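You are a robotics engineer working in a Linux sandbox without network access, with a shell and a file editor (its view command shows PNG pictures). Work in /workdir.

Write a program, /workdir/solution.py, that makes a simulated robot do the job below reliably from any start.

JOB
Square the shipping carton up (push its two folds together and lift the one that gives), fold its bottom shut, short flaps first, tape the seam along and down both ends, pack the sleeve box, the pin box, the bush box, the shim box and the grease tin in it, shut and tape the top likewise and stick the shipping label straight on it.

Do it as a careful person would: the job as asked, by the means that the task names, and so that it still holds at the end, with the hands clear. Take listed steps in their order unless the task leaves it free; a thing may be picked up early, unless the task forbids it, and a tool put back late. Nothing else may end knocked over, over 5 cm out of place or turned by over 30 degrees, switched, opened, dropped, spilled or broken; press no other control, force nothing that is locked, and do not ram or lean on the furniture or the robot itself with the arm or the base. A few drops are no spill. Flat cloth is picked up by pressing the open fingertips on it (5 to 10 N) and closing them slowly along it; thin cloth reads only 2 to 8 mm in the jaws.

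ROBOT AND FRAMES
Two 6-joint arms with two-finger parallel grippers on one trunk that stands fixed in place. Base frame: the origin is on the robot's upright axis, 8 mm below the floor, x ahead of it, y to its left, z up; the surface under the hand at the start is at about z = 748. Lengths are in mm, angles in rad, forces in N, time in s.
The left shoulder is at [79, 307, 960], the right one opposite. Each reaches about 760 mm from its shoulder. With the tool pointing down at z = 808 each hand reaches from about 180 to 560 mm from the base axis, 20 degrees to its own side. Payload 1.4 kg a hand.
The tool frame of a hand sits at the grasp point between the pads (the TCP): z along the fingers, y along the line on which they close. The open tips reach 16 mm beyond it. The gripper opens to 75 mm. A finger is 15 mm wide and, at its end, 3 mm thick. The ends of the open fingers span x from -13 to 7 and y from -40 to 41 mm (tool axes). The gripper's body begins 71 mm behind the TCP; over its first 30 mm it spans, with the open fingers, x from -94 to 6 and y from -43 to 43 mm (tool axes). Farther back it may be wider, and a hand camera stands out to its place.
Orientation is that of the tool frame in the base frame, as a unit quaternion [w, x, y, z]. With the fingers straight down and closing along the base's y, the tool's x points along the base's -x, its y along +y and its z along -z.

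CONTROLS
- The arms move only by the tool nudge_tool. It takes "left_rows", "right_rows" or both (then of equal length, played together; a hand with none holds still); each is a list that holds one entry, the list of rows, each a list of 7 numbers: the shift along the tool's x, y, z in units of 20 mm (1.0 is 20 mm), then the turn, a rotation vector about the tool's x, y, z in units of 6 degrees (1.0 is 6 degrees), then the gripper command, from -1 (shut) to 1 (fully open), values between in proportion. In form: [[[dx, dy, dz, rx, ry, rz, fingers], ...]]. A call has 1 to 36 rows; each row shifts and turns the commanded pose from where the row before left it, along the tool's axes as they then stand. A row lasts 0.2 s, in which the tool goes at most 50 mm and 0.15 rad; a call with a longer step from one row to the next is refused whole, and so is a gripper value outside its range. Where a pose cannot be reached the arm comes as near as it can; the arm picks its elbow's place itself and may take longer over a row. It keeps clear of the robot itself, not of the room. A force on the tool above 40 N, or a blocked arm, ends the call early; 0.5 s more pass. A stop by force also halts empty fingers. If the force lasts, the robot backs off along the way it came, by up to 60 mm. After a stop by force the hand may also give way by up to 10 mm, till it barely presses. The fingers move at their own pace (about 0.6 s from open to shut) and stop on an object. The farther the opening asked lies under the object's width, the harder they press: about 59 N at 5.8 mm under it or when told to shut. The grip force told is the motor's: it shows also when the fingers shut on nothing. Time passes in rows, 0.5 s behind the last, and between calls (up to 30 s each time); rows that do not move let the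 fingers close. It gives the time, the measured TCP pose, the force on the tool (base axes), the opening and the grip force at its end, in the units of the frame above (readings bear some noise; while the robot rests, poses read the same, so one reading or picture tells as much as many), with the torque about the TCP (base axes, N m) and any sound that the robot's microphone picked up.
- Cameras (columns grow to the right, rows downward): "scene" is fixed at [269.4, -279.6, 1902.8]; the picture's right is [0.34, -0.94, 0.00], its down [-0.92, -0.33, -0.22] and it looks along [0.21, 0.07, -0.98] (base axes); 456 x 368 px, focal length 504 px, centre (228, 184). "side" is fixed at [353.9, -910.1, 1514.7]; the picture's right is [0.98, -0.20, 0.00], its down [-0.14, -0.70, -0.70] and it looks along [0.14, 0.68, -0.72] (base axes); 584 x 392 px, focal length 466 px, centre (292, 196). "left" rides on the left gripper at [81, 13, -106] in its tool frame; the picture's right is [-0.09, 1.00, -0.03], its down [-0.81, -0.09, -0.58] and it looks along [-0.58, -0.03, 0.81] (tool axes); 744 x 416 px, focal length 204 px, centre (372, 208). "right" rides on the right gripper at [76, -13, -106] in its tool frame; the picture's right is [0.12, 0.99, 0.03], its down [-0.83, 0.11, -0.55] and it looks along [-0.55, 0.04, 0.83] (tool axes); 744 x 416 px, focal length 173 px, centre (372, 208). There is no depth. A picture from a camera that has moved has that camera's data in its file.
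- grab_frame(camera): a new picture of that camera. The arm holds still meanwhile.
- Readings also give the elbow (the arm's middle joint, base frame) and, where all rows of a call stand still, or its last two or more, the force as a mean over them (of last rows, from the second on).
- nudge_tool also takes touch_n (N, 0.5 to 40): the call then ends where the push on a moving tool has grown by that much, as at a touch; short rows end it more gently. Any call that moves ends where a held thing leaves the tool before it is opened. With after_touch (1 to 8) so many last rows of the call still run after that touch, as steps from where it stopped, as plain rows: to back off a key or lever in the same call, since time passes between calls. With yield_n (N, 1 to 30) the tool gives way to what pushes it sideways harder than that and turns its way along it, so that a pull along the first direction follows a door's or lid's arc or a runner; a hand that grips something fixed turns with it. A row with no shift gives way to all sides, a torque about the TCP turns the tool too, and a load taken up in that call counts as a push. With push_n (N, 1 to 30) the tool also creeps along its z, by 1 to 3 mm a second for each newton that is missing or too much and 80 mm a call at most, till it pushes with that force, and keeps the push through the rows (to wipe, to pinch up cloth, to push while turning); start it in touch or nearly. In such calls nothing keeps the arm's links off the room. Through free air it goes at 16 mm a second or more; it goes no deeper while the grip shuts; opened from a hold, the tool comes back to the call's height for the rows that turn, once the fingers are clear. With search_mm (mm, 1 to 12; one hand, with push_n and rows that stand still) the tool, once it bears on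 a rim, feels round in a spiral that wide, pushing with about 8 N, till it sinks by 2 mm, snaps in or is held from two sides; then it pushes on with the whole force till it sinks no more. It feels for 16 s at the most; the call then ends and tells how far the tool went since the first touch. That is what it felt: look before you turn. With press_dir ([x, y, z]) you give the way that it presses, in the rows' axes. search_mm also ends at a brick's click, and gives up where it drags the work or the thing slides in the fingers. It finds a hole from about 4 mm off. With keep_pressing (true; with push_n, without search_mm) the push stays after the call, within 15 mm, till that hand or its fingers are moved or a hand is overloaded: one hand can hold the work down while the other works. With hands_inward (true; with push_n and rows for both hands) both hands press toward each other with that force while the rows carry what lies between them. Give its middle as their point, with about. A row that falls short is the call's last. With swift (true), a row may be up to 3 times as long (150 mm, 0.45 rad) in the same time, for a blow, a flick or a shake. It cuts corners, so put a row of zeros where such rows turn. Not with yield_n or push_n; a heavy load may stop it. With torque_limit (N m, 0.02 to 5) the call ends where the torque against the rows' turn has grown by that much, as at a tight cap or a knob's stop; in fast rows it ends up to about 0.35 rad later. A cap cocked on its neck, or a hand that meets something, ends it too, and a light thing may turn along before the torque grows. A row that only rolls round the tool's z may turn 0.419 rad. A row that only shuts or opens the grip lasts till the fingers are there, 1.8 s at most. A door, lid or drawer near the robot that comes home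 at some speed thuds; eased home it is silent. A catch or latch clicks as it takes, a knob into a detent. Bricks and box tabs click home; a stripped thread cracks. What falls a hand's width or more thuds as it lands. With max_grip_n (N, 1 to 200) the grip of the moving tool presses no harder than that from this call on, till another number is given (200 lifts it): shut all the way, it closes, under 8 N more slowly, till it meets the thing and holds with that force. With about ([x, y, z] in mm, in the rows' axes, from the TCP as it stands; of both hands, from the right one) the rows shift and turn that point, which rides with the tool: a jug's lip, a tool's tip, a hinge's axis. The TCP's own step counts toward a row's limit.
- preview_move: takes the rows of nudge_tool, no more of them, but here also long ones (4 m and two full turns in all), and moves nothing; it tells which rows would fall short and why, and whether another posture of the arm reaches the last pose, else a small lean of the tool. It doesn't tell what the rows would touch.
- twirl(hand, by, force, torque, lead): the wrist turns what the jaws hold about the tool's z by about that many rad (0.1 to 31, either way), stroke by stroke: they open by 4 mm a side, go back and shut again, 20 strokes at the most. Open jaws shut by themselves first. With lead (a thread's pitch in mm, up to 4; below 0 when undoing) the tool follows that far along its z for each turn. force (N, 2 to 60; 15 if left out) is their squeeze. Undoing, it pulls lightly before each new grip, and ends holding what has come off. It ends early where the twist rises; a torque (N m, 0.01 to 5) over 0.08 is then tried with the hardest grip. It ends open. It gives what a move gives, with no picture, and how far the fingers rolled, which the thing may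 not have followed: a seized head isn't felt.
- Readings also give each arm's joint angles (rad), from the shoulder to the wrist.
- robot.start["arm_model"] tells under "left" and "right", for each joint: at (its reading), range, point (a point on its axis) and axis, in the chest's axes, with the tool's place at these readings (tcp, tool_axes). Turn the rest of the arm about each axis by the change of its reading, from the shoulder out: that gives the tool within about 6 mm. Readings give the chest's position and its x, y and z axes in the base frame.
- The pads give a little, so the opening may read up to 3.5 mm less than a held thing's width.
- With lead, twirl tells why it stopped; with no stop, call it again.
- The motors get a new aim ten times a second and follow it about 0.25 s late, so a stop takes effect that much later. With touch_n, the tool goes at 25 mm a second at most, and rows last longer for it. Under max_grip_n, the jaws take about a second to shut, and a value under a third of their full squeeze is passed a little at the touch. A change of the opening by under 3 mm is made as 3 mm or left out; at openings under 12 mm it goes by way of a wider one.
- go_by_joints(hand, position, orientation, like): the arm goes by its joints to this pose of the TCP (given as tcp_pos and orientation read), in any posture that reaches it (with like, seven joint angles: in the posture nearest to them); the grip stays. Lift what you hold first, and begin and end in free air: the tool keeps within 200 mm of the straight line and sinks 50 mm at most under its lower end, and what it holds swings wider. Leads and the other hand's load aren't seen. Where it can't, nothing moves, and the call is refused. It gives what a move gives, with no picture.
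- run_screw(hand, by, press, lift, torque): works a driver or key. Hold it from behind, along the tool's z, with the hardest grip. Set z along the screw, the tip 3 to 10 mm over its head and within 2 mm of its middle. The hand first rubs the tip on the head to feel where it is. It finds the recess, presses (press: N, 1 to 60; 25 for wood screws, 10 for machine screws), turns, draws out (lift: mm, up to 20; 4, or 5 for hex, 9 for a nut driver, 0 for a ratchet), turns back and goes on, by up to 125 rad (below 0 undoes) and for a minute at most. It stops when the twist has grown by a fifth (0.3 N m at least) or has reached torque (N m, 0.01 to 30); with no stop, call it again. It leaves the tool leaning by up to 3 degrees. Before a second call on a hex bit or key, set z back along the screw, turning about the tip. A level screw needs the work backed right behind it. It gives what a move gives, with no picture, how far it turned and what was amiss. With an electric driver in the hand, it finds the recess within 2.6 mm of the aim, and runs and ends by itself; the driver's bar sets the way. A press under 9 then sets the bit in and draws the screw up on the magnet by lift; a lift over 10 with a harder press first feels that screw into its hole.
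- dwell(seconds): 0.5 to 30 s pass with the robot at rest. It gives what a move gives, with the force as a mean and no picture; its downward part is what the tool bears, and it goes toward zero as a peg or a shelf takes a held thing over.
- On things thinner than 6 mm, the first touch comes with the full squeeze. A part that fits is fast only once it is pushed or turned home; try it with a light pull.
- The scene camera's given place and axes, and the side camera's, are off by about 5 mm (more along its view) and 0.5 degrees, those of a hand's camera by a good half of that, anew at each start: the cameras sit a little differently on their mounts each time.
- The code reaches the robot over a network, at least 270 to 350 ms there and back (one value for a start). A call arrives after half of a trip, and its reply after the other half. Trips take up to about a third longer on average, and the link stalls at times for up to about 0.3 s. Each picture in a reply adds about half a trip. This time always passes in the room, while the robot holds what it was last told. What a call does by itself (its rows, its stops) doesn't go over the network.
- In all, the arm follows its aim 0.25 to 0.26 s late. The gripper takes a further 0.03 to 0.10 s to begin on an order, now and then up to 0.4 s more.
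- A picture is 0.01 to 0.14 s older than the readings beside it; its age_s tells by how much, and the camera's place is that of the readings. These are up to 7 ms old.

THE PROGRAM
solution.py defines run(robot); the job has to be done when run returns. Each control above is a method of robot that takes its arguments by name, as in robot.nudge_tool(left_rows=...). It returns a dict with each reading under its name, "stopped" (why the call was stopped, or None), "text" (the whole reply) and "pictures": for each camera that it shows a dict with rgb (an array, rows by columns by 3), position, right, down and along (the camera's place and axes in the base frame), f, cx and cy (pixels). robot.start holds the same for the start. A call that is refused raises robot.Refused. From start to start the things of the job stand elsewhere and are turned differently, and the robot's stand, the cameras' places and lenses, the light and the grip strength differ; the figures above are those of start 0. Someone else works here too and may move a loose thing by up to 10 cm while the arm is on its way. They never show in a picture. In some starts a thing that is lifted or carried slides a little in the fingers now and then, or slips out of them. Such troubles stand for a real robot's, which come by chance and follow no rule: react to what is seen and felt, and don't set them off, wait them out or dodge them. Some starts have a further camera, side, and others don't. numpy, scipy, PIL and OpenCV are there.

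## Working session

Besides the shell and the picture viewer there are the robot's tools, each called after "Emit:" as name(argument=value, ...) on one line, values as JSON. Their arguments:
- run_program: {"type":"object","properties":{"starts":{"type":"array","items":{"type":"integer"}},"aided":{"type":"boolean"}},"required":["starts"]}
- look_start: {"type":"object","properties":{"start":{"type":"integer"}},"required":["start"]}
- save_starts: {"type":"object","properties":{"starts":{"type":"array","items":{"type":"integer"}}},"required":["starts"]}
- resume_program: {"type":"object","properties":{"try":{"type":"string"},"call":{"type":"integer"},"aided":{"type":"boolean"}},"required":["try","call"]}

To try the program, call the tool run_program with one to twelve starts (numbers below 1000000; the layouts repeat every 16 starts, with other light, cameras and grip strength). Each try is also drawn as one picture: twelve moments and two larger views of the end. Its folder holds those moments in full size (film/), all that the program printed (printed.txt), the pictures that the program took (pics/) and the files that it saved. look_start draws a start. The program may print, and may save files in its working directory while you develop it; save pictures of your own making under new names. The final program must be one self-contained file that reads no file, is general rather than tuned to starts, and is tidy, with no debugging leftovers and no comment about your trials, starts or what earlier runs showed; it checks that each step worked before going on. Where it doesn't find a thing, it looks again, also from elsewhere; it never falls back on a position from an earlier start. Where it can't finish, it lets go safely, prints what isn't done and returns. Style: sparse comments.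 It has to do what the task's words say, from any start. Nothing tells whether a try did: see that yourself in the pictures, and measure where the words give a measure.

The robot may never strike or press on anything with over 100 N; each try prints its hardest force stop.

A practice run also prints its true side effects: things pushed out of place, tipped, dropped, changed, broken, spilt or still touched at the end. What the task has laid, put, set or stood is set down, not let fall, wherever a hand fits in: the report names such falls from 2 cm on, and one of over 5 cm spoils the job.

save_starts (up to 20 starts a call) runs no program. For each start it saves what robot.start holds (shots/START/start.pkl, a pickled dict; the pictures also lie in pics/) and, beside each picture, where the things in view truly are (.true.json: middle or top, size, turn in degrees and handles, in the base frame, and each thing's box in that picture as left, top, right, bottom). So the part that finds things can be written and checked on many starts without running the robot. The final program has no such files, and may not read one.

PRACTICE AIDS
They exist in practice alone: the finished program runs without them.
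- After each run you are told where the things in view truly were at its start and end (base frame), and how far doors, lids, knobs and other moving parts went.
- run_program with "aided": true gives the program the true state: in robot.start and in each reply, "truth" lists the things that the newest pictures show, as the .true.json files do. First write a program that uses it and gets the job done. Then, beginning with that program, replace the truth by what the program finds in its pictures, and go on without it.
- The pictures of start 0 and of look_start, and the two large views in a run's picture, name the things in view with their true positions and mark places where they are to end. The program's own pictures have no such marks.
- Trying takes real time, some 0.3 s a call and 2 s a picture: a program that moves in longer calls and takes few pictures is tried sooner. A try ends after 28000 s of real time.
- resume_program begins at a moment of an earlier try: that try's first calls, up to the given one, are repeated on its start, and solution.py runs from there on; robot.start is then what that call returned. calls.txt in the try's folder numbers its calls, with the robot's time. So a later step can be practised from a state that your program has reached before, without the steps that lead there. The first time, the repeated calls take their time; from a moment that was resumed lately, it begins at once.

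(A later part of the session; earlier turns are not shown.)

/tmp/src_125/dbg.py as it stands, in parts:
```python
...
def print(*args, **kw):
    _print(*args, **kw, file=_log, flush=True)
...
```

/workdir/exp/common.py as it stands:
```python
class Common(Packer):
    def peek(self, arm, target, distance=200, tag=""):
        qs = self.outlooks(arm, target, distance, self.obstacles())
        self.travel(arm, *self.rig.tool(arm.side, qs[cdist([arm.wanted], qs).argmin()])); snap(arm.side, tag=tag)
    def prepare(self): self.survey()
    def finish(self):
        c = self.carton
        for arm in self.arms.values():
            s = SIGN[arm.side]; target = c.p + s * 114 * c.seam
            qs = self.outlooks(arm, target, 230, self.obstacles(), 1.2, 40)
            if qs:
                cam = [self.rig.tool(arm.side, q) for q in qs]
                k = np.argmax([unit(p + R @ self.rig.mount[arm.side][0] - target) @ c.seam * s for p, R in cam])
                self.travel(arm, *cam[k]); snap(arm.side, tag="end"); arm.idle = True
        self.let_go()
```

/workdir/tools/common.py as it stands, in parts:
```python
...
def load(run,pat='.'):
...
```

```bash
cd /workdir && cat src/handle.py
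```

```text
def persistent(step):
    """Repeats a step with a thing that was moved or has slipped."""
    def repeat(self, thing, *arguments, **options):
        for left in range(4, -1, -1):
            try:
                if thing.on_edge:
                    self.relocate(thing, lambda place: [])
                    raise Missed(f"the {thing.name} has landed on its edge")
                return step(self, thing, *arguments, **options)
            except Missed as trouble:
                note("MISSED", trouble)
                self.recover(thing)
                if not left:
                    raise Failure(trouble)
    return repeat


def cubes(balls):
    return list(balls[:, None, :3] + (2 * CORNERS - 1) * balls[:, None, 3:])


class Handler(Observer):
    reserved, rehearsing = (), False

    def fixtures(self):
        return [*self.bench.bodies(), *self.leaflet.bodies(), *self.label.bodies()]

    def arrange(self, plan, low, high, what, path=(), least=0.0):
        """Chooses the style of a plan, and moves things aside that cramp it or lie in the carton's path."""
        if self.rehearsing:
            raise Rehearsal(plan, low, high)
        self.clear(path)
        found = self.search(plan, low, high, self.obstacles(self.carton), (0.7, 0.5, 0.35))
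        if found[0] < 0.5:
            free = self.search(plan, low, high, self.fixtures())
            if free[0] >= least and (free[0] > found[0] + 0.15 or found[0] < least):
                self.clear([*path, *cubes(np.vstack([self.swept(plan(*free[1:]), side) for side in SIGN]))])
                found = free
        return self.adopt(plan, found, what, least)

    def site(self, carton, step, low, high, enough=0.55, wish=lambda *way: 1):
        """The least shift and turn (degrees) of an imagined carton that gives a step room."""
        ghost, fixtures, solid = copy.copy(self), self.fixtures(), carton.solid()
        ghost.carton, ghost.rehearsing = carton, True
        try:
            step(ghost)
        except Rehearsal as rehearsal:
            plan, *ranges = rehearsal.args

        def elsewhere(x, y, yaw, *style):
            R = turn(yaw * DEG * EZ)
            p = carton.p + (x, y, 0) - R @ carton.p
            yield 0.8 - math.hypot(x, y, 4 * yaw) / 500
            yield wish(x, y, yaw)
            if x or y or yaw:
                yield (Room(fixtures[1:]).distance(placed(solid, p, R)) - 5) / 15
                yield (self.bench.inland(p + R @ carton.p) - 84) / 15
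            for step in plan(*style):
                if isinstance(step, tuple):
                    poses = {side: (p + R @ pose[0], R @ pose[1], *pose[2:]) for side, pose in step[1].items()}
                    step = p + np.reshape(step[0], (-1, 8, 3)) @ R.T, poses
                yield step

        if wish(0, 0, 0) >= enough and self.search(plan, *ranges, fixtures, (enough, enough))[0] >= enough:
            return np.zeros(3)
        found = self.search(elsewhere, (*low, *ranges[0]), (*high, *ranges[1]), fixtures, (0.5, 0.4, 0.3, 0.2))
        note("site", vec(*found[1:4]), round(found[0], 2))
        return vec(*found[1:4])

    def clear(self, blocks, spared=None, **options):
        self.look_for_strays()
        for thing in self.loose():
            if len(blocks) and thing is not spared and Room(blocks).distance(thing.solid()) < 12:
                self.set_aside(thing, blocks, **options)

    def set_aside(self, thing, blocks=(), **options):
        zone = Room(blocks, self.reserved)
        self.carry(thing, lambda place: [(zone.distance(place.solid()) - 12) / 25], **options)

    def approach(self, arm, place, hold):
        for up in (50, 0):
            yield place.bodies()[1:], {arm.side: place.held(hold, place.wide, up)}

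    def confirm(self, arm, thing):
        expected = thing.p
        seen = thing.track([self.view(arm.side)])
        note("  hover", round(seen, 2), thing.p - expected)
        if seen < 0.2 or np.linalg.norm(thing.p - expected) > 15:
            raise Missed(f"the {thing.name} has moved")

    def take(self, arm, thing, hold):
        self.travel(arm, *thing.held(hold, thing.wide, 50))
        self.confirm(arm, thing)
        self.go(arm, thing.held(hold, thing.wide, 24), speed=60, rest=1)
        self.settle(arm, within=2)
        if self.go(arm, thing.held(hold, thing.wide), speed=50, rest=1) or arm.p[2] > arm.aim[0][2] + 8:
            raise Missed(f"the fingers do not get round the {thing.name}")
        note("  down", arm.p - arm.aim[0])
        self.settle(arm, within=2)
        self.grip(arm, 0, rest=6, max_grip_n=thing.grip)
        if abs(arm.gap - thing.width) > 7:
            raise Missed(f"the {thing.name} is not between the fingers")
        if thing is self.gun:
            self.silhouette = self.shape_of(thing, arm)
        p, R = arm.aim
        arm.load, arm.hold, arm.burden = thing, hold, (thing.weight, (thing.bodies().mean((0, 1)) - p) @ R)
        arm.carried = placed(thing.balls, -hold[0] @ hold[1], hold[1].T)
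        self.go(arm, at(p + 25 * EZ), speed=50, rest=1)
        note("  took", round(arm.gap - thing.width, 1), arm.p - arm.aim[0], inhand(arm))
        if thing is self.gun and arm.relief() > 0.53:
            self.give_up_hold(arm, thing)

    def shape_of(self, thing, arm):
        view = self.view(arm.side)
        return view.mask(thing.bodies()) & (view.colours & thing.colour > 0)

    def raise_gun(self, arm):
        """Lifts the gun clear of the table, and sees that it still fills the picture as it did when gripped."""
        self.go(arm, self.gun.held(arm.hold, 0, 80), rest=1)
        bare = self.view(arm.side).colours[self.silhouette] & ROOM > 0
        note("  raised", bare.size, round(bare.mean(), 3), arm.p - arm.aim[0], inhand(arm))
        if bare.sum() > 0.07 * bare.size:
            self.give_up_hold(arm, self.gun)

    def give_up_hold(self, arm, thing):
        self.put(arm, thing, thing.wide)
        raise Missed(f"the {thing.name} has slid in the fingers")

    def check_hold(self, arm):
        arm.hold = arm.load.seat(self.view(arm.side), arm.p, arm.R, arm.hold)

    def put(self, arm, goal, opening):
        self.go(arm, goal.held(arm.hold, 0, 10), speed=60, rest=1)
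        if arm.p[2] < arm.aim[0][2] + 14:
            self.settle(arm, within=2)
            self.go(arm, goal.held(arm.hold, 0, -2), speed=20)
        arm.load.p, arm.load.R = goal.p, goal.R
        arm.unload()
        self.go(arm, at(), rest=1)
        note("  put", arm.p - arm.aim[0])
        self.release(arm, opening)
        self.go(arm, at(arm.aim[0] + 42 * goal.R[:, 2]), speed=60)
        arm.idle = True

    def ease_off(self):
        """Ends the pushes together, and lifts each hand straight off what it touches."""
        self.move(left=at(push=NO_PUSH), right=at(push=NO_PUSH))
        for arm in self.arms.values():
            clearance, (p, R) = self.judge(arm, self.obstacles()), arm.aim

            def freedom(up):
                q = self.rig.posture(arm.side, p + up * EZ, R, exact=False)
                return not up or margin(q) > 0, min(10, clearance(q))

            self.go(arm, at(p + max(range(0, 100, 10), key=freedom) * EZ), speed=60)
            arm.idle, arm.edge = True, FINGER_EDGE

    def recover(self, thing):
        for arm in self.arms.values():
            if arm.load is thing and arm.gap < thing.width - 9:
                arm.unload()
                thing.p, thing.fallen = vec(*arm.p[:2], self.rig.table), True
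            elif not arm.idle and not arm.load and arm.p[2] < self.rig.table + 55:
                self.release(arm, thing.wide)
                self.go(arm, at(arm.aim[0] + 45 * EZ), speed=60)
        self.ease_off()
        if thing not in (self.left.load, self.right.load):
            self.locate(thing)

    def relocate(self, thing, wish, more=((), ()), near=None, leeway=(300, 480, 180), insist=True):
        """Moves a thing to a free place on the table at which the wish, a plan with more style, is comfortable."""
        self.look_for_strays()
        others, near = Room(self.obstacles(thing, self.bench)), near or thing

        def spot(x, y, yaw):
            return thing.laid(vec(near.p[0] + x, near.p[1] + y, self.rig.table), turn(yaw * DEG * EZ) @ near.R)

        def pick(*grip):
            yield 0.92 - 0.65 * math.sqrt(abs(grip[2]) / thing.holds[1][2])
            if not arm.load:
                yield from self.approach(arm, thing, thing.hold(*grip))

        def plan(tilt, heading, lean, x, y, yaw, *style):
            goal = spot(x, y, yaw)
            yield 1.05 - math.hypot(x, y) / 1000
            yield (self.bench.inland(goal.bodies()).min() - 3) / 20
            yield (others.distance(goal.solid()) - 8) / 15
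            yield from wish(goal, *style)
            yield from self.approach(arm, goal, arm.hold if arm.load else thing.hold(tilt, heading, lean))
            yield from pick(tilt, heading, lean)

        arms, reached = sorted(self.arms.values(), key=lambda arm: SIGN[arm.side] * (thing.p[1] + 120)), False
        for arm in [arm for arm in arms if arm.load is thing] or [arm for arm in arms if not arm.load]:
            low, high = (*thing.holds[0], *-vec(*leeway), *more[0]), (*thing.holds[1], *leeway, *more[1])
            carried, arm.carried = arm.carried, np.zeros((0, 4))
            found = self.search(pick, *thing.holds, self.obstacles(thing), (0.2, 0.2))
            if found[0] >= 0.2:
                reached, found = True, self.search(plan, low, high, self.obstacles(thing))
            arm.carried = carried
            if reached and found[0] < 0.2: note("cannot", thing.name + arm.side, round(found[0], 2))
            if found[0] >= 0.2:
                break
        else:
            if insist and not arm.load:
                self.clear(self.reserved if reached else cubes(thing.solid() + (0, 0, 0, 25)), thing, insist=False)
                thing.holds = thing.awkward_holds or thing.holds
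                return self.relocate(thing, wish, more, near, leeway, False)
            raise NoRoom(f"there is no room to move the {thing.name}")
        style = self.adopt(plan, found, f"move the {thing.name}")
        goal = spot(*style[3:6])
        if not arm.load:
            self.take(arm, thing, thing.hold(*style[:3]))
        self.travel(arm, *goal.held(arm.hold, 0, 40))
        self.check_hold(arm)
        self.put(arm, goal, thing.wide)

    carry = persistent(relocate)

    def fetch(self, thing, hold, headings, blocks=()):
        """Takes a thing with the right hand; where it lies awkwardly it is first moved, to beyond the blocks."""
        zone = Room(blocks, self.carton.bodies())

        def pick(place, heading):
            yield from self.approach(self.right, place, hold(heading))

        def wish(place, heading):
            yield (zone.distance(place.solid()) - 12) / 25
            yield from pick(place, heading)

        plan, more = functools.partial(pick, thing), (headings[:1], headings[1:])
        for attempt in range(3):
            found = self.search(plan, *more, self.obstacles(thing))
            if found[0] > 0.15 or attempt == 2:
                break
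            self.carry(thing, wish, more)
        heading, = self.adopt(plan, found, f"take the {thing.name}")
        self.take(self.right, thing, hold(heading))

    def put_back(self, thing, home):
        def wish(place, *grip):
            for end in (place, home):
                yield from self.approach(self.right, end, thing.hold(*grip))

        restore = functools.partial(self.carry, thing, lambda place: [], near=home, leeway=(12, 12, 7), insist=False)
        try:
            restore()
        except NoRoom:
            self.carry(thing, wish, thing.holds)
            restore()

    def let_go(self):
        """Sets down what is held and takes the hands away."""
        steps = [(self.ease_off,), *((self.set_aside, arm.load) for arm in self.arms.values() if arm.load),
                 (self.withdraw, self.left), (self.withdraw, self.right)]
        for step, *arguments in steps if self.standing else ():
            with contextlib.suppress(Failure, self.robot.Refused):
                step(*arguments)
```

```bash
cd /workdir && cat tools/tr.py | head -30; python3 tools/tr.py 127:284 1 2 gun -r | cut -c1-200;  python3 tools/tr.py 127:284 868 966 gun -r | cut -c1-200
```

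```text
#!/usr/bin/env python3
"""tr.py RUN:START FROM TO [names...] : per call tool lag, push, gap and truths"""
exec(open('/workdir/tools/common.py').read())
r,st=sys.argv[1].split(':');d=f'/workdir/runs/{int(r):03d}_start{st}'
J=state(sys.argv[1],sorted(glob.glob(d+'/mark_*'),key=os.path.getmtime)[-1].split('mark_')[1][:-4])[2]
f=open(d+'/trace.pkl','rb');I=lambda v:str(np.round(v).astype(int).tolist()).replace(' ','')
while True:
    try: n,arms,tr=pickle.load(f)
    except EOFError: break
    if not int(sys.argv[2])<=n<=int(sys.argv[3]): continue
    o=[]
    for s,(q,w,push,gap) in arms.items():
        if '-'+s[0] in sys.argv: continue
        p=J.rig.tool(s,q)[0];o.append(f"{s[0]}{I(p)} lag{I(p-J.rig.tool(s,w)[0])}"+(f" F{I(push)}" if push.any() else '')+f" g{gap:.1f}")
    for nm in sys.argv[4:]:
        t=[v for k,v in tr.items() if k.endswith(nm)]
        if t: t=t[0];o.append(f"{nm}:{I(t.get('centre',t.get('top')))} {t.get('now',t.get('yaw')):.0f}/{t.get('tilt','')}")
    print(n,*o)
1 l[240,79,1043] lag[-1,-3,-1] g0.0 gun:[438,-689,769] 41/0
868 l[447,-186,839] lag[-3,3,-16] F[0,0,-22] g0.0 gun:[320,-83,941] -50/89
869 l[447,-186,839] lag[-3,3,-16] F[0,0,-22] g0.0 gun:[320,-83,941] -50/89
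870 l[447,-186,839] lag[-3,3,-16] F[0,0,-22] g0.0 gun:[325,-88,941] -50/88
871 l[447,-186,838] lag[-4,3,-17] F[0,0,-22] g0.0 gun:[325,-90,942] -50/88
872 l[447,-186,838] lag[-4,3,-17] F[0,0,-22] g0.0 gun:[326,-89,929] -50/88
873 l[447,-186,838] lag[-4,3,-17] F[0,0,-22] g0.0 gun:[327,-89,916] -50/89
874 l[447,-186,838] lag[-4,3,-17] F[0,0,-22] g0.0 gun:[324,-87,942] -62/88
875 l[449,-186,891] lag[-2,3,-4] g0.0 gun:[324,-87,942] -62/88
876 l[447,-184,890] lag[-4,4,-5] g0.0 gun:[86,50,1232] -168/85
877 l[448,-184,889] lag[1,1,-1] g0.0 gun:[86,48,1229] -165/84
879 l[269,432,998] lag[-1,2,-2] g0.0 gun:[86,48,1229] -165/84
880 l[269,432,998] lag[-1,2,-2] g0.0 gun:[392,-686,772] 11/4
881 l[269,432,998] lag[-1,2,-2] g0.0 gun:[393,-687,772] 11/4
883 l[269,432,998] lag[-1,2,-2] g0.0 gun:[396,-688,772] 12/4
884 l[269,432,998] lag[-1,2,-2] g0.0 gun:[402,-692,773] 13/6
885 l[269,432,998] lag[-1,2,-2] g0.0 gun:[402,-692,773] 13/6
886 l[269,432,998] lag[-1,2,-2] g0.0 gun:[402,-692,773] 13/6
887 l[269,432,998] lag[-1,2,-2] g0.0 gun:[402,-692,773] 13/6
888 l[269,432,998] lag[-1,2,-2] g0.0 gun:[406,-693,772] 13/6
889 l[269,432,998] lag[-1,2,-2] g0.0 gun:[406,-693,772] 13/6
890 l[269,432,998] lag[-1,2,-2] g0.0 gun:[410,-683,774] 13/7
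891 l[269,432,998] lag[-1,2,-2] g0.0 gun:[410,-678,777] 13/12
892 l[269,432,998] lag[-1,2,-2] g0.0 gun:[413,-678,772] 17/5
893 l[269,432,998] lag[-1,2,-2] g0.0 gun:[416,-670,769] 9/0
894 l[269,432,998] lag[-1,2,-2] g0.0 gun:[432,-665,769] 46/0
896 l[269,432,998] lag[-1,2,-2] g0.0 gun:[432,-665,769] 46/0
897 l[269,432,998] lag[-1,2,-2] g0.0 gun:[432,-665,769] 46/0
898 l[269,432,998] lag[-1,2,-2] g0.0 gun:[432,-665,769] 46/0
899 l[269,432,998] lag[-1,2,-2] g0.0 gun:[432,-665,769] 46/0
900 l[269,432,998] lag[-1,2,-2] g0.0 gun:[432,-665,769] 46/0
901 l[269,432,998] lag[-1,2,-2] g0.0 gun:[432,-665,769] 46/0
902 l[269,432,998] lag[-1,2,-2] g0.0 gun:[432,-665,769] 46/0
903 l[269,432,998] lag[-1,2,-2] g0.0 gun:[432,-665,769] 46/0
905 l[269,432,998] lag[-1,2,-2] g0.0 gun:[432,-665,769] 46/0
907 l[269,432,998] lag[-1,2,-2] g0.0 gun:[439,-667,769] 50/0
909 l[269,432,998] lag[-1,2,-2] g0.0 gun:[443,-660,769] 50/0
910 l[269,432,998] lag[-1,2,-2] g0.0 gun:[443,-660,769] 50/0
911 l[269,432,998] lag[-1,2,-2] g0.0 gun:[443,-660,769] 50/0
912 l[269,432,998] lag[-1,2,-2] g0.0 gun:[450,-646,769] 46/0
913 l[269,432,998] lag[-1,2,-2] g0.0 gun:[451,-646,769] 46/0
914 l[269,432,998] lag[-1,2,-2] g0.0 gun:[451,-646,769] 46/0
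915 l[269,432,998] lag[-1,2,-2] g0.0 gun:[451,-646,769] 46/0
916 l[269,432,998] lag[-1,2,-2] g0.0 gun:[451,-646,769] 46/0
918 l[269,432,998] lag[-1,2,-2] g0.0 gun:[451,-646,769] 46/0
920 l[269,432,998] lag[-1,2,-2] g0.0 gun:[459,-648,769] 50/0
922 l[269,432,998] lag[-1,2,-2] g0.0 gun:[475,-644,769] 57/0
923 l[269,432,998] lag[-1,2,-2] g0.0 gun:[477,-645,769] 58/0
924 l[269,432,998] lag[-1,2,-2] g0.0 gun:[477,-645,769] 58/0
925 l[269,432,998] lag[-1,2,-2] g0.0 gun:[477,-645,769] 58/0
926 l[269,432,998] lag[-1,2,-2] g0.0 gun:[477,-645,769] 58/0
927 l[269,432,998] lag[-1,2,-2] g0.0 gun:[477,-645,769] 59/0
928 l[269,432,998] lag[-1,2,-2] g0.0 gun:[477,-645,769] 59/0
929 l[269,432,998] lag[-1,2,-2] g0.0 gun:[477,-645,769] 59/0
930 l[269,432,998] lag[-1,2,-2] g0.0 gun:[477,-645,769] 59/0
931 l[269,432,998] lag[-1,2,-2] g0.0 gun:[477,-645,769] 59/0
932 l[269,432,998] lag[-1,2,-2] g0.0 gun:[481,-644,769] 58/0
933 l[269,432,998] lag[-1,2,-2] g0.0 gun:[481,-644,769] 58/0
934 l[269,432,998] lag[-1,2,-2] g0.0 gun:[492,-651,769] 65/0
935 l[269,432,998] lag[-1,2,-2] g0.0 gun:[492,-647,769] 63/0
936 l[269,432,998] lag[-1,2,-2] g0.0 gun:[492,-647,769] 63/0
937 l[269,432,998] lag[-1,2,-2] g0.0 gun:[492,-647,769] 63/0
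938 l[269,432,998] lag[-1,2,-2] g0.0 gun:[492,-647,769] 63/0
939 l[269,432,998] lag[-1,2,-2] g0.0 gun:[492,-647,769] 63/0
941 l[269,432,998] lag[-1,2,-2] g0.0 gun:[492,-647,769] 63/0
943 l[269,432,998] lag[-1,2,-2] g0.0 gun:[529,-671,769] 71/0
945 l[269,432,998] lag[-1,2,-2] g0.0 gun:[529,-671,769] 71/0
946 l[269,432,998] lag[-1,2,-2] g0.0 gun:[529,-671,769] 71/0
947 l[269,432,998] lag[-1,2,-2] g0.0 gun:[529,-671,769] 71/0
948 l[269,432,998] lag[-1,2,-2] g0.0 gun:[508,-668,769] 61/0
950 l[269,432,998] lag[-1,2,-2] g0.0 gun:[508,-668,769] 61/0
952 l[269,432,998] lag[-1,2,-2] g0.0 gun:[556,-687,772] 77/9
954 l[268,431,998] lag[-1,2,-2] g0.0 gun:[556,-687,772] 77/9
955 l[268,431,998] lag[-1,2,-2] g0.0 gun:[556,-687,772] 77/9
956 l[268,431,998] lag[-1,2,-2] g0.0 gun:[566,-689,769] 76/0
957 l[268,431,998] lag[-1,2,-2] g0.0 gun:[566,-689,769] 76/0
959 l[268,431,998] lag[-1,2,-2] g0.0 gun:[566,-689,769] 76/0
961 l[268,431,998] lag[-1,2,-2] g0.0
963 l[374,-100,989] lag[-1,-3,1] g0.0
965 l[374,-100,990] lag[0,0,1] g0.0
966 l[374,-100,990] lag[0,0,1] g0.0
```

```bash
cd /workdir && python3 - <<'E'
import pickle,numpy as np
np.set_printoptions(precision=2,suppress=True,linewidth=200)
f=open('runs/127_start284/trace.pkl','rb')
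while True:
    try: n,arms,tr=pickle.load(f)
    except EOFError: break
    if 873<=n<=886 or n in (894,905,907,941,950,959,961,965,975,990,1000,1010): q,w,push,gap=arms['right'];print(n,q,w,round(gap))
E
sed -n '874,882p' runs/127_start284/calls.txt; grep -c SHORT runs/12[0-7]*/log.txt runs/11[0-9]*/log.txt | grep -v ":0"; cat src/motion.py
```

```text
873 [ 1.31 -0.02  2.71 -0.79  2.46 -0.71] [ 1.31 -0.01  2.72 -0.81  2.47 -0.7 ] 22
874 [ 0.9  -0.49  2.52 -0.1   1.8  -0.09] [ 0.9  -0.5   2.52 -0.09  1.8  -0.1 ] 22
875 [ 0.9  -0.49  2.52 -0.1   1.8  -0.09] [ 0.9  -0.5   2.52 -0.09  1.8  -0.1 ] 22
876 [1.55 0.08 0.67 1.22 1.69 0.27] [-1.21  1.08  1.    0.94  1.18  1.7 ] 22
877 [1.55 0.08 0.67 1.23 1.69 0.27] [-1.21  1.08  1.    0.94  1.18  1.7 ] 22
879 [1.55 0.08 0.67 1.23 1.69 0.27] [1.55 0.08 0.67 1.22 1.69 0.27] 22
880 [-1.22  1.03  1.27  0.77  1.16  1.72] [-1.21  1.08  1.    0.94  1.18  1.7 ] 22
881 [-1.22  1.03  1.27  0.76  1.15  1.72] [-1.21  1.08  1.    0.94  1.18  1.7 ] 22
883 [-1.22  1.04  1.27  0.72  1.13  1.69] [-1.22  1.12  1.02  0.88  1.21  1.7 ] 22
884 [-1.22  1.07  1.24  0.71  1.1   1.69] [-1.22  1.12  1.02  0.88  1.21  1.7 ] 22
885 [-1.22  1.08  1.22  0.73  1.1   1.69] [-1.22  1.12  1.02  0.88  1.21  1.7 ] 22
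886 [-1.22  1.08  1.22  0.73  1.1   1.69] [-1.22  1.12  1.02  0.88  1.21  1.7 ] 22
894 [-1.08  0.95  1.29  0.69  1.04 -1.24] [-1.09  0.99  1.02  0.85  1.05 -1.26] 60
905 [-1.13  0.75  1.62  0.48  1.2   0.7 ] [-1.14  0.75  1.41  0.6   1.21  0.67] 60
907 [-0.95  1.04  1.08  0.99  1.03 -1.72] [-0.97  1.15  0.7   1.19  1.06 -1.74] 60
941 [-0.86  0.85  1.13  1.13  1.39  0.45] [-0.89  0.93  0.81  1.29  1.42  0.42] 60
950 [-0.58  0.49  1.7   0.54  1.73 -0.11] [-0.62  0.5   1.56  0.6   1.76 -0.16] 60
959 [-0.62  0.56  1.61  0.56  1.71 -0.13] [-0.65  0.58  1.45  0.64  1.75 -0.19] 60
961 [-0.18  0.12  1.82  0.99  1.21  0.47] [-0.23  0.14  1.72  1.04  1.28  0.39] 60
965 [-0.18  0.12  1.82  0.99  1.21  0.47] [-0.23  0.14  1.72  1.04  1.28  0.39] 60
975 [-0.18  0.12  1.82  0.99  1.21  0.47] [-0.18  0.12  1.82  0.99  1.21  0.47] 60
990 [-0.02  0.71  1.26  1.    1.52  1.03] [-0.02  0.71  1.26  0.99  1.52  1.02] 0
1000 [0.29 0.58 1.1  1.38 1.87 0.94] [0.29 0.58 1.11 1.36 1.87 0.94] 0
874 1900.9 s nudge_tool
875 1903.6 s nudge_tool
876 1908.5 s nudge_tool
877 1909.7 s go_by_joints
878 1915.7 s nudge_tool
879 1923.9 s nudge_tool
880 1925.2 s nudge_tool
881 1925.5 s grab_frame
882 1927.4 s nudge_tool
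runs/121_start243/log.txt:1
runs/126_start268/log.txt:1
runs/127_start284/log.txt:1
TIP = vec(2, 0, 15.5)
FINGER_EDGE = TIP, EY
NO_PUSH = np.zeros(3)
MOST_STRAIN = 0.37


class Arm:
    """One arm's wanted pose, and the command that gets the soft joints there against friction and load."""

    idle, edge, load = False, FINGER_EDGE, None

    def __init__(self, side, rig, reply):
        self.side, self.rig = side, rig
        self.read(reply)
        self.opening = self.gap
        self.unload()
        self.relax()

    @property
    def aim(self):
        return self.rig.tool(self.side, self.wanted)

    @property
    def p(self):
        return self.rig.tool(self.side, self.joints)[0]

    @property
    def R(self):
        return self.rig.tool(self.side, self.joints)[1]

    @property
    def tip(self):
        return self.p + self.R @ self.edge[0]

    def read(self, reply):
        self.joints = np.delete(vec(*reply[self.side + "_joint angles"]), 2)
        self.gap = reply[self.side + "_finger_gap"]
        self.force = vec(*reply.get(self.side + "_mean force", reply[self.side + "_ft_force"]))

    def unload(self):
        self.load, self.burden, self.carried = None, (0.0, np.zeros(3)), np.zeros((0, 4))

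    def relax(self):
        self.push = np.zeros(3)
        self.wanted = self.command = self.joints
        self.lead = np.zeros(6)

    def friction(self):
        load = np.abs(gravity(self.side, self.wanted))
        return (vec(5, 4, 4, 7, 7, 9) + vec(0, 1.9, 1.7, 5, 22, 0) * load) / 1000

    def step(self, p, R, opening, push):
        q = self.rig.posture(self.side, p, R)
        band = np.maximum(self.friction(), np.abs(self.lead) - 0.3 * np.abs(q - self.wanted))
        self.lead = np.clip(self.lead + 5 * (q - self.wanted), -band, band)
        ahead = WRIST_DELAY * (q - self.wanted)
        self.wanted, self.opening, self.push, self.idle = q, opening, push, False
        strain = self.strain(q, R, push)
        strain /= max(1, np.abs(strain).max() / MOST_STRAIN)
        return np.r_[np.clip(q + ahead + self.lead + strain, *(LIMITS + (0.02, -0.02)).T), opening]

    def strain(self, q, R, push):
        weight, centre = self.burden
        wrench = np.r_[push + weight * EZ, cross(R @ centre, weight * EZ) + cross(R @ self.edge[0], push)]
        return wrench @ jacobian(self.side, q) / 1000 * (1 / STIFFNESS + GEAR_GIVE)

    def relief(self):
        """The share of the load's weight that the arm does not bear."""
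        strain = self.strain(self.wanted, self.aim[1], NO_PUSH)
        return (self.joints - self.wanted) @ strain / (strain @ strain)

    def correct(self):
        miss = self.wanted - self.joints
        lead = np.where(miss * self.lead > 0, self.lead + miss, 0.7 * np.sign(miss) * self.friction())
        lead = np.sign(miss) * np.clip(np.abs(lead), 0.7 * self.friction(), 3 * self.friction() + 0.01)
        self.lead = np.where(np.abs(miss) > vec(2, 2, 2, 4, 4, 10) / 1000, lead, self.lead)

    def row(self, order):
        (p, R), (p2, R2) = forward(self.side, self.command), forward(self.side, order)
        return [*(R.T @ (p2 - p) / 20).tolist(), *(turn_of(R.T @ R2) / (6 * DEG)).tolist(),
                float(np.clip(order[6] / 37.5 - 1, -1, 1))]


class Body:
    def __init__(self, robot):
        self.robot, self.last, self.heard = robot, robot.start, []
        self.rig = Rig(robot.start)
        self.arms = {side: Arm(side, self.rig, robot.start) for side in SIGN}
        self.left, self.right = self.arms["left"], self.arms["right"]

    def play(self, tracks, **options):
        """Plays equally long lists of (position, rotation, opening, push); gives the reason of a stop."""
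        arms = [self.arms[side] for side in tracks]
        rows = []
        for steps in zip(*tracks.values()):
            orders = [arm.step(*step) for arm, step in zip(arms, steps)]
            whole = np.array([arm.row(order) for arm, order in zip(arms, orders)])
            size = np.linalg.norm(whole[:, :6].reshape(-1, 2, 3), axis=2) / (2.35, 1.35)
            for remaining in range(1 + int(size.max()), 0, -1):
                rows.append([])
                for arm, order in zip(arms, orders):
                    part = np.r_[arm.command + (order[:6] - arm.command) / remaining, order[6]]
                    rows[-1].append(arm.row(part))
                    arm.command = part[:6]
        for first in range(0, len(rows), 36):
            batch = zip(*rows[first:first + 36])
            self.last = self.robot.nudge_tool(**{side + "_rows": [list(own)] for side, own in zip(tracks, batch)},
                                              **options)
            self.heard += re.findall(r"\b(?:rip|snap)\b", self.last["text"])
            for arm in self.arms.values():
                arm.read(self.last)
            stop = self.last["stopped"] or "out of reach" * ("out of reach" in self.last["text"])
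            if stop:
                self.anchor()
            for arm in self.arms.values():
                if arm.load and arm.gap < arm.load.width - 9:
                    raise Missed(f"the {arm.load.name} has slipped out of the fingers")
            if stop:
                return stop

    def anchor(self):
        """Makes the commands known again: they drift over many rows, and are lost where a call is cut short."""
        for arm in self.arms.values():
            arm.relax()
            p, R = forward(arm.side, arm.command)
            quaternion = np.roll(Rotation.from_matrix(R).as_quat(), 1)
            with contextlib.suppress(self.robot.Refused):
                arm.read(self.robot.go_by_joints(hand=arm.side, position=p.tolist(), orientation=quaternion.tolist(),
                                                 like=np.insert(arm.command, 2, 0).tolist()))

    def move(self, speed=150, spin=0.6, rest=0, **request):
        """Goes straight through the waypoints given as left= and right=; see at()."""
        paths = {side: request.pop(side) for side in SIGN if side in request}
        paths = {side: [path] if isinstance(path, tuple) else path for side, path in paths.items()}
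        tracks = {side: [] for side in paths}
        here = {side: (*self.arms[side].aim, self.arms[side].opening, self.arms[side].push) for side in paths}
        for k in range(max(map(len, paths.values()))):
            goal = {side: [old if new is None else new
                           for old, new in zip(here[side], at(*path[min(k, len(path) - 1)]))]
                    for side, path in paths.items()}
            twist = {side: turn_of(here[side][1].T @ goal[side][1]) for side in paths}
            seconds = max(max(np.linalg.norm(goal[s][0] - here[s][0]) / speed, np.linalg.norm(twist[s]) / spin,
                              np.linalg.norm(goal[s][3] - here[s][3]) / 20) for s in paths)
            count = max(1, math.ceil(seconds / 0.2 - 1e-6))
            for side in paths:
                (p, R, _, push), (p2, _, opening, push2) = here[side], goal[side]
                tracks[side] += [(p + t * (p2 - p), R @ turn(t * twist[side]), opening, push + t * (push2 - push))
                                 for t in np.arange(1, count + 1) / count]
            here = goal
        return self.play({side: track + track[-1:] * rest for side, track in tracks.items()}, **request)

    def go(self, arm, *path, **options):
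        return self.move(**{arm.side: list(path)}, **options)

    def both(self, path, **options):
        return self.move(**{side: [poses[side] for poses in path] for side in SIGN}, **options)

    def grip(self, arm, opening, **options):
        return self.go(arm, at(opening=opening), **options)

    def release(self, arm, opening):
        """Opens the fingers once the arm is slack, so that it does not spring."""
        for _ in range(2):
            if np.linalg.norm(arm.p - arm.aim[0]) > 7:
                self.go(arm, at(arm.p, arm.R), speed=60, rest=1)
        self.grip(arm, opening, max_grip_n=200)

    def settle(self, *arms, within=1.5, tries=4):
        for _ in range(tries):
            arms = [arm for arm in arms if np.linalg.norm(arm.p - arm.aim[0]) > within]
            if not arms:
                break
            for arm in arms:
                arm.correct()
            self.move(rest=1, **{arm.side: at() for arm in arms})

    def swing(self, **paths):
        """Goes through free air by these waypoints, with evenly turning joints."""
        tracks = {}
        for side, path in paths.items():
            q, opening, track = self.arms[side].wanted, self.arms[side].opening, []
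            for point in [path] if isinstance(path, tuple) else path:
                p, R, new, _ = at(*point)
                opening = opening if new is None else new
                change = self.rig.posture(side, p, R) - q
                twists = np.array([jacobian(side, q + t * change) @ change for t in (0, 0.5, 1)])
                count = 1 + int((np.linalg.norm(twists.reshape(3, 2, 3), axis=2) / (44, 0.13)).max())
                track += [(*self.rig.tool(side, q + t * change), opening, np.zeros(3))
                          for t in np.arange(1, count + 1) / count]
                q = q + change
            tracks[side] = track
        count = max(map(len, tracks.values())) + 2
        return self.play({side: track + track[-1:] * (count - len(track)) for side, track in tracks.items()})


def at(p=None, R=None, opening=None, push=None):
    """A waypoint: pose, opening (mm) and the force (N) to exert there. What is left out stays as it is."""
    return p, R, opening, push


def hand(ahead, tilt=0.0, lean=0.0, roll=0.0):
    """The tool pointing down, rolled, leant to the left and then tilted toward the level direction ahead (degrees)."""
    slanted = frame(EZ, ahead) @ turn(-tilt * DEG * EY) @ turn(lean * DEG * EX)
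    return slanted @ turn(math.pi * EY) @ turn(roll * DEG * EZ)


def tip_at(point, R, opening=0, tip=TIP):
    return point - R @ tip, R, opening


def shifted(pose, shift):
    return (pose[0] + shift, *pose[1:])


def level(heading):
    return vec(math.cos(heading * DEG), math.sin(heading * DEG), 0)
```

```bash
cd /workdir && cat src/plan.py src/base.py
```

```text
FINGER = np.vstack([np.linspace((5.5, 1.5, 14, 1.5), (2, 5.5, -20, 5.5), 7),
                    np.linspace((-1.5, 1.5, 14, 1.5), (-28, 5.5, -20, 5.5), 8),
                    np.linspace((-13, 5, -15, 5), (-22, 9, -40, 9), 3),
                    np.linspace((0, 7, -30, 7), (-8, 16, -58, 16), 3),
                    np.linspace((-36, 7, -30, 7), (-45, 16, -58, 16), 3),
                    [(-28, 16, -58, 16), (-62, 10, -54, 10), (-82, 10, -62, 10)]])
PALM = np.vstack([[(x, y, -81, 14) for x in np.linspace(-85, -4, 5) for y in np.linspace(-34, 34, 4)],
                  np.linspace((-44, 0, -105, 31), (-44, 0, -185, 33), 4),
                  np.linspace((0, 0, -127, 13), (70, 0, -127, 13), 5)])


@functools.lru_cache
def hand_balls(opening):
    """The hand as balls (x, y, z, radius) in the tool's axes."""
    finger = FINGER + (0, opening / 2, 0, 0)
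    return np.vstack([finger, finger * (1, -1, 1, 1), PALM, [(88, y, -120, 20) for y in (-14, 14)]])


def arm_balls(side, q):
    shoulder, elbow, wrist, hand = arm_points(side, q)
    radial, pitch = vec(math.cos(q[0]), SIGN[side] * math.sin(q[0]), 0), q[1] + q[2]
    bow = elbow - 60 * (math.cos(pitch) * radial - math.sin(pitch) * EZ)
    motor = hand - 67 * (math.cos(pitch + q[3]) * radial - math.sin(pitch + q[3]) * EZ)
    shares = np.arange(7)[:, None] / 6
    points = np.vstack([shoulder + shares * (elbow - shoulder), bow + shares * (wrist - bow),
                        (wrist + motor) / 2, motor, (wrist + hand) / 2, (60, -300 * SIGN[side], 930)])
    return np.column_stack([points, [48] + [38] * 5 + [46] + [36] * 8 + [30, 36, 45]])


def placed(balls, p, R):
    return np.column_stack([p + balls[:, :3] @ R.T, balls[:, 3]])


class Room:
    """Blocks that the arms have to keep off."""

    def __init__(self, *groups):
        blocks = np.concatenate([np.reshape(blocks, (-1, 8, 3)) for blocks in groups])
        edges = (blocks[:, (4, 2, 1)] - blocks[:, :1]).swapaxes(0, 1)
        self.half = np.linalg.norm(edges, axis=2, keepdims=True) / 2
        self.axes = edges / self.half / 2
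        self.middle = (self.axes * blocks[:, 0]).sum(2, keepdims=True) + self.half

    def distance(self, balls):
        return self.distances(balls).min()

    def distances(self, balls):
        beyond = np.abs(self.axes @ balls[:, :3].T - self.middle) - self.half
        return (np.sqrt((np.maximum(beyond, 0) ** 2).sum(0)) + np.minimum(beyond.max(0), 0)).min(0) - balls[:, 3]


def ball_distance(a, b):
    return (cdist(a[:, :3], b[:, :3]) - a[:, 3:] - b[:, 3]).min()


LINK_ROOM = vec(0, 0, 0, 20)
STAND = Room([block(vec(-150, -460, 500), deep * EX, 920 * EY, high * EZ) for deep, high in ((280, 402), (297, 350))])


def self_distance(hand, links):
    """How far an arm stays from the stand and from its own shoulder."""
    return min(STAND.distance(hand) - 3, STAND.distance(links[7:-1]) - 28,
               ball_distance(hand, links[[0, 1, 2, 3, 4, -1]]) + 8)


class Planner(Body):
    def balls(self, arm, q, opening=None):
        own = np.vstack([hand_balls(arm.opening if opening is None else opening), arm.carried])
        return placed(own, *self.rig.tool(arm.side, q, weight=USUAL_WEIGHT)), arm_balls(arm.side, q)

    def partner(self, arm):
        return self.left if arm is self.right else self.right

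    def judge(self, arm, blocks, opening=None):
        """A function that tells how far a posture stays from the blocks, the stand and the other arm."""
        room, partner = Room(blocks), self.partner(arm)
        hand2, links2 = self.balls(partner, partner.wanted)
        others = np.vstack([hand2, links2 + LINK_ROOM])

        def clearance(q):
            hand, links = self.balls(arm, q, opening)
            return min(room.distance(np.vstack([hand, self.rig.forearm(arm.side, q)])), self_distance(hand, links),
                       ball_distance(np.vstack([hand, links + LINK_ROOM]), others))
        return clearance

    def comfort(self, blocks, poses, clutter, floor):
        """How freely the arms stand at these poses: 1 is ample, under 0 they touch something or fall short."""
        postures = {side: self.rig.posture(side, *pose[:2], exact=False) for side, pose in poses.items()}
        worst = min(map(margin, postures.values())) / 0.3
        if worst <= floor:
            return worst
        room, real, commanded = Room(blocks, clutter), [], []
        for side, q in postures.items():
            arm, (p, R, opening, push) = self.arms[side], at(*poses[side])
            own = np.vstack([hand_balls(opening), arm.carried])
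            from_tips = np.linalg.norm((own[:, :3] - arm.edge[0]) @ (np.eye(3) - np.outer(*2 * arm.edge[1:])), axis=1)
            hand, links = placed(own, p, R), arm_balls(side, q)
            worst = min(worst, (room.distances(hand) / np.clip(0.12 * from_tips, 1, 15))[from_tips > 14].min(),
                        room.distance(self.rig.forearm(side, q)) / 20, self_distance(hand, links) / 20)
            real.append(np.vstack([hand, links + LINK_ROOM]))
            if push is not None and push.any():
                strain = arm.strain(q, R, push)
                hand, links = placed(own, *forward(side, q + strain)), arm_balls(side, q + strain)
                worst = min(worst, margin(q + strain) / 0.15, self_distance(hand, links) / 20,
                            4.3 - 4 * np.abs(strain).max() / MOST_STRAIN)
            commanded.append(np.vstack([hand, links + LINK_ROOM]))
        if len(commanded) > 1 and self.right.load:
            worst = min(worst, (ball_distance(*commanded) - 8) / 20)
        return min(worst, ball_distance(*real) / 20) if len(real) > 1 else worst

    def search(self, plan, low, high, clutter, targets=(0.7, 0.5, 0.35, 0.25, 0.2)):
        """Varies the style of a plan, which yields blocks with poses or ratings, till it is comfortable."""
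        clutter = np.array(clutter)

        def rate(style, bound):
            cost, worst = 0.0, 1.0
            for step in plan(*style):
                if isinstance(step, tuple):
                    step = self.comfort(*step, clutter, 1 - (bound - cost) ** (1 / 8))
                cost, worst = cost + max(0, 1 - step) ** 8, min(worst, step)
                if cost >= 0.9999 * bound:
                    return math.inf, worst
            return cost, worst

        low, high, chance = vec(*low), vec(*high), np.random.default_rng(0)
        results, seeds, size = [], [(low + high) / 2], len(low)
        for enough in targets:
            lowest, stride = math.inf, None
            for attempt in range(len(seeds) + 60 * size):
                if attempt < len(seeds):
                    style = seeds[attempt]
                else:
                    if stride is None:
                        reach = min(attempt / 100 + 0.05, chance.choice([0.02, 0.06, 0.15, 0.5]))
                        stride = chance.normal(0, reach, size) * (chance.permutation(size) <= chance.integers(size))
                    style = np.clip(best + (high - low) * stride, low, high)
                cost, worst = rate(style, lowest)
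                if cost < lowest:
                    best, lowest, value = style, cost, worst
                else:
                    stride = None
                if value >= 0.9:
                    break
            results.append((value, *best))
            if max(results)[0] >= enough:
                break
            seeds = chance.uniform(low, high, (25 * size, size))
        return max(results)

    def swept(self, steps, side):
        """The balls of one arm at all poses of a plan."""
        poses = [step[1][side] for step in steps if isinstance(step, tuple) and side in step[1]]
        parts = [part for p, R, opening, *_ in poses
                 for part in self.balls(self.arms[side], self.rig.posture(side, p, R), opening)]
        return np.vstack([np.zeros((0, 4)), *parts])

    def adopt(self, plan, found, what, least=0.1):
        """The style that was found for a plan. An idle arm makes way for it."""
        value, *style = found
        note(what, vec(*style), round(value, 2), explain(plan(*style), value))
        if value < least:
            raise NoRoom(f"there is no room to {what}")
        for arm in self.arms.values():
            other = self.swept(plan(*style), self.partner(arm).side)
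            if arm.idle and len(other) and ball_distance(np.vstack(self.balls(arm, arm.wanted)), other) < 60:
                self.withdraw(arm)
        return style

    def route(self, arm, goal, clearance, seed):
        """Postures that lead to the goal with ample clearance, or with less where there is no such way."""
        start, side, ample = arm.wanted, arm.side, 32
        ends = [(forward(side, q)[0], clearance(q) - 1.5) for q in (start, goal)]
        tightest = min(0.05, margin(start), margin(goal)) - 0.02

        def free(a, b):
            count = 2 + int(np.abs((b - a) * (500, 500, 400, 250, 180, 120)).max() / 14)
            for t in sorted(np.arange(1, count + 1) / count, key=lambda t: (t * 2.618) % 1):
                q = a + t * (b - a)
                p = forward(side, q)[0]
                needed = min(ample, *(room + 0.2 * np.linalg.norm(p - end) for end, room in ends))
                if margin(q) < tightest or q[1:4].sum() < 0.5 or clearance(q) < needed:
                    return False
            return True

        if free(start, goal):
            return [goal]
        chance = np.random.default_rng(seed)
        trees = [[(start, None)], [(goal, None)]]
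        for attempt in range(3000):
            ample = max(15, 32 - attempt / 20)
            own, far = trees[attempt % 2], trees[1 - attempt % 2]
            node = own[0 if attempt < 8 else chance.integers(len(own))]
            p, R = forward(side, node[0])
            wild = min(1, attempt // 2 / 12)
            lift = EZ * chance.uniform(1 - wild, 1) - R[:, 2] * chance.uniform(0, wild)
            q = inverse(side, p + 90 * (lift + chance.normal(0, 0.4 * wild, 3)), R)
            if attempt > 100 and chance.random() < 0.5:
                q = node[0] + chance.normal((0, -0.15, 0, -0.1, 0, 0), 0.2)
            q = q + chance.uniform(0, wild) * (far[0][0] - q) * (chance.random(6) < 0.3)
            q = np.clip(q, LIMITS[:, 0] + (0.08, 0.08, 0.55, 0.08, 0.08, 0.08), LIMITS[:, 1] - 0.08)
            if not free(node[0], q):
                continue
            own.append((q, node))
            for target in sorted(far, key=lambda n: np.abs(n[0] - q).sum())[:2]:
                if free(q, target[0]):
                    halves = []
                    for link in (own[-1], target):
                        halves.append([])
                        while link:
                            halves[-1].append(link[0])
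                            link = link[1]
                    path = halves[attempt % 2][::-1] + halves[1 - attempt % 2]
                    for k in range(len(path) - 2, 0, -1):
                        if free(path[k - 1], path[k + 1]):
                            del path[k]
                    return path[1:]
        return None

    def travel(self, arm, p, R, opening=None, blocks=None):
        """Goes round everything to a pose."""
        goal, partner = self.rig.posture(arm.side, p, R), self.partner(arm)
        if margin(goal) < -0.1:
            raise Failure(f"the {arm.side} arm does not reach {p.round()}")
        arm.idle = False
        for attempt in range(3):
            gap = ball_distance(np.vstack(self.balls(arm, goal)), np.vstack(self.balls(partner, partner.wanted)))
            if partner.idle and (attempt or gap < 50):
                self.withdraw(partner)
            clearance = self.judge(arm, self.obstacles() if blocks is None else blocks, opening)
            path = clearance(goal) > -6 and self.route(arm, goal, clearance, attempt)
            if path and not self.swing(**{arm.side: [(*self.rig.tool(arm.side, q), opening) for q in path]}):
                return
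            note("travel again", arm.side, bool(path), round(clearance(arm.wanted)), round(clearance(goal)))
        raise Failure(f"the {arm.side} arm finds no free way to {p.round()}")

    def withdraw(self, *arms):
        for arm in arms:
            s = SIGN[arm.side]
            home = vec(270, -430 * s, 1000)
            if np.linalg.norm(arm.aim[0] - home) > 20:
                self.travel(arm, home, turn(-0.45 * s * EZ) @ turn(2.9 * EY))
"""Squares a flat carton up, folds and tapes its bottom, packs it, shuts and tapes its top and labels it.

The hand cameras calibrate the arms on the flat carton and find all things. Each step is a plan of poses with a free
style, which is searched for reach and clearance, and is checked by sight, feel or sound before the next begins.
"""
import contextlib
import copy
import functools
import math
import re

import cv2
import numpy as np
from scipy.spatial.distance import cdist
from scipy.spatial.transform import Rotation

DEG = math.pi / 180
EX, EY, EZ = np.eye(3)
SIGN = {"left": -1, "right": 1}
LIMITS = np.array([[-2.583, 3.019], [-1.535, 2.059], [0.035, 3.054],
                   [-1.535, 1.535], [0.035, 3.106], [-2.059, 2.059]])
UPPER, FORE, FORE_BEND, WRIST = 264.0, 252.24, 0.2401, 74.0
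HAND = np.array([44.0, 0.0, 166.3])
STIFFNESS = np.array([80.0, 80.0, 80.0, 10.0, 10.0, 10.0])
WRIST_DELAY = np.array([0, 0, 0, 0.6, 0.6, 0.6])
GEAR_GIVE = np.array([0.0008, 0.0012, 0.0006, 0.007, 0.009, 0.008])
USUAL_WEIGHT = np.array([0, 6.0, 5.0, 0.7, 0, 0])


class Failure(Exception):
    pass


class NoRoom(Failure):
    pass


class Missed(Failure):
    """A thing was not where it was thought to be, or has left the fingers."""


class Rehearsal(Exception):
    """Hands over the plan of a step in place of doing it."""


def vec(*values):
    return np.array(values, float)


def unit(v):
    return np.asarray(v, float) / np.linalg.norm(v)


def cross(a, b):
    return a[..., (1, 2, 0)] * b[..., (2, 0, 1)] - a[..., (2, 0, 1)] * b[..., (1, 2, 0)]


def wrap(angle, period=2 * math.pi):
    return (angle + period / 2) % period - period / 2


def turn(rotvec):
    return cv2.Rodrigues(np.asarray(rotvec, float))[0]


def turn_of(R):
    return Rotation.from_matrix(R).as_rotvec()


def frame(z, x):
    z = unit(z)
    x = unit(x - (x @ z) * z)
    return np.column_stack([x, cross(z, x), z])


def arm_points(side, q):
    s = SIGN[side]
    radial = vec(math.cos(q[0]), s * math.sin(q[0]), 0)
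    points = [vec(60, -300 * s, 960) + 20 * radial]
    for length, a in ((UPPER, q[1]), (FORE, q[1] + q[2] - FORE_BEND), (WRIST, q[1] + q[2] + q[3])):
        points.append(points[-1] + length * (math.sin(a) * radial + math.cos(a) * EZ))
    return points


def forward(side, q):
    s = SIGN[side]
    R = (turn(s * q[0] * EZ) @ turn((q[1] + q[2] + q[3]) * EY)
         @ turn(s * (q[4] - math.pi / 2) * EX) @ turn(s * q[5] * EZ))
    return arm_points(side, q)[-1] + R @ HAND, R


def inverse(side, p, R):
    s = SIGN[side]
    w = p - R @ HAND - (60, -300 * s, 960)
    heading = math.atan2(w[1], w[0])
    c, n = math.cos(heading), math.sin(heading)
    M = np.array([[c, n, 0], [-n, c, 0], [0, 0, 1]]) @ R
    pitch = math.atan2(M[0, 2], M[2, 2]) % (2 * math.pi)
    lean = -math.asin(max(-1, min(1, M[1, 2])))
    roll = math.atan2(M[1, 0], M[1, 1])
    r = math.hypot(w[0], w[1]) - 20 - WRIST * math.sin(pitch)
    h = w[2] - WRIST * math.cos(pitch)
    cosine = (r * r + h * h - UPPER ** 2 - FORE ** 2) / (2 * UPPER * FORE)
    bend = math.acos(max(-1, cosine)) if cosine < 1 else 3 * (1 - cosine)
    shoulder = math.atan2(r, h) - math.atan2(FORE * math.sin(bend), UPPER + FORE * math.cos(bend))
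    elbow = bend + FORE_BEND
    return vec(s * heading, shoulder, elbow, pitch - shoulder - elbow, math.pi / 2 + s * lean, s * roll)


def margin(q):
    """How far (rad) the joints stay from their ends, from the stretched arm and from a wrist on the first axis."""
    out = UPPER * math.sin(q[1]) + FORE * math.sin(q[1] + q[2] - FORE_BEND) + WRIST * math.sin(q[1] + q[2] + q[3])
    return min((q - LIMITS[:, 0]).min(), (LIMITS[:, 1] - q).min(), q[2] - FORE_BEND - 0.25, (out - 40) / 100)


def jacobian(side, q):
    """Shift (mm) and turn of the tool for each joint's turn."""
    s = SIGN[side]
    p, R = forward(side, q)
    shoulder, elbow, wrist, hand = arm_points(side, q)
    across = vec(-s * math.sin(q[0]), math.cos(q[0]), 0)
    axes = np.array([s * EZ, across, across, across, s * cross(across, hand - wrist) / WRIST, s * R[:, 2]])
    origins = np.array([(60, -300 * s, 960), shoulder, elbow, wrist, hand, hand])
    return np.vstack([cross(axes, p - origins).T, axes.T])


def gravity(side, q):
    """Torque (N m) of the arm's own weight at each joint."""
    shoulder, elbow, wrist, hand = arm_points(side, q)
    p, R = forward(side, q)
    arms = np.array([(shoulder + elbow) / 2, (elbow + wrist) / 2, hand, p + R @ vec(-35, 0, -95)]) - p
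    wrenches = np.c_[np.zeros((4, 2)), -np.ones(4), -arms[:, 1], arms[:, 0], np.zeros(4)]
    carried = np.arange(6) < vec(2, 3, 4, 6)[:, None]
    return vec(12.2, 8.3, 7.5, 6.9) @ (wrenches @ jacobian(side, q) * carried) / 1000
```

```bash
cd /workdir; grep -h -A3 SHORT runs/121_start243/log.txt runs/126_start268/log.txt | cut -c1-200; ls exp; grep -l preview_move exp/*; grep -h SHORT runs/*/log.txt | cut -c1-150 | sed 's/[0-9.]\+//g' | sort | uniq -c | sort -rn | head
```

```text
SHORT 765  row 16 (row 16: the arm would meet the robot's body; short by 26.0 mm and 0.07 rad)
travel again right True 134 48
  seat [-1.  -0.1 -0.2] 0.79
  put [-0.2 -4.9 -0.3]
--
SHORT 866  row 13 (row 13: the arm would meet the robot's body; short by 11.0 mm and 0.035 rad)
travel again right True 113 42
  seat [-0.3 -2.7 -3.3] 0.65
  put [-0.3 -0.8  2.3]
all.py
c1.py
c2.py
cal.py
common.py
e1.py
e2.py
e3.py
e4.py
e5.py
e6.py
e7.py
e8.py
e9.py
edge.py
f1.py
f2.py
f3.py
fric.py
g1.py
g2.py
g3.py
g4.py
g5.py
g6.py
hand.py
l1.py
l2.py
lash.py
look1.py
look2.py
p1.py
p2.py
p3.py
probe.py
r1.py
retry.py
s1.py
sq1.py
sq2.py
sq3.py
t1.py
exp/e2.py
     17 SHORT   row  (row : the arm would meet the robot's body; short by  mm and  rad)
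     13 SHORT   row  (row : joint  at its end ( is at the shoulder); short by  mm and  rad)
     10 SHORT   row  (row : the arm would meet the other arm; short by  mm and  rad)
```

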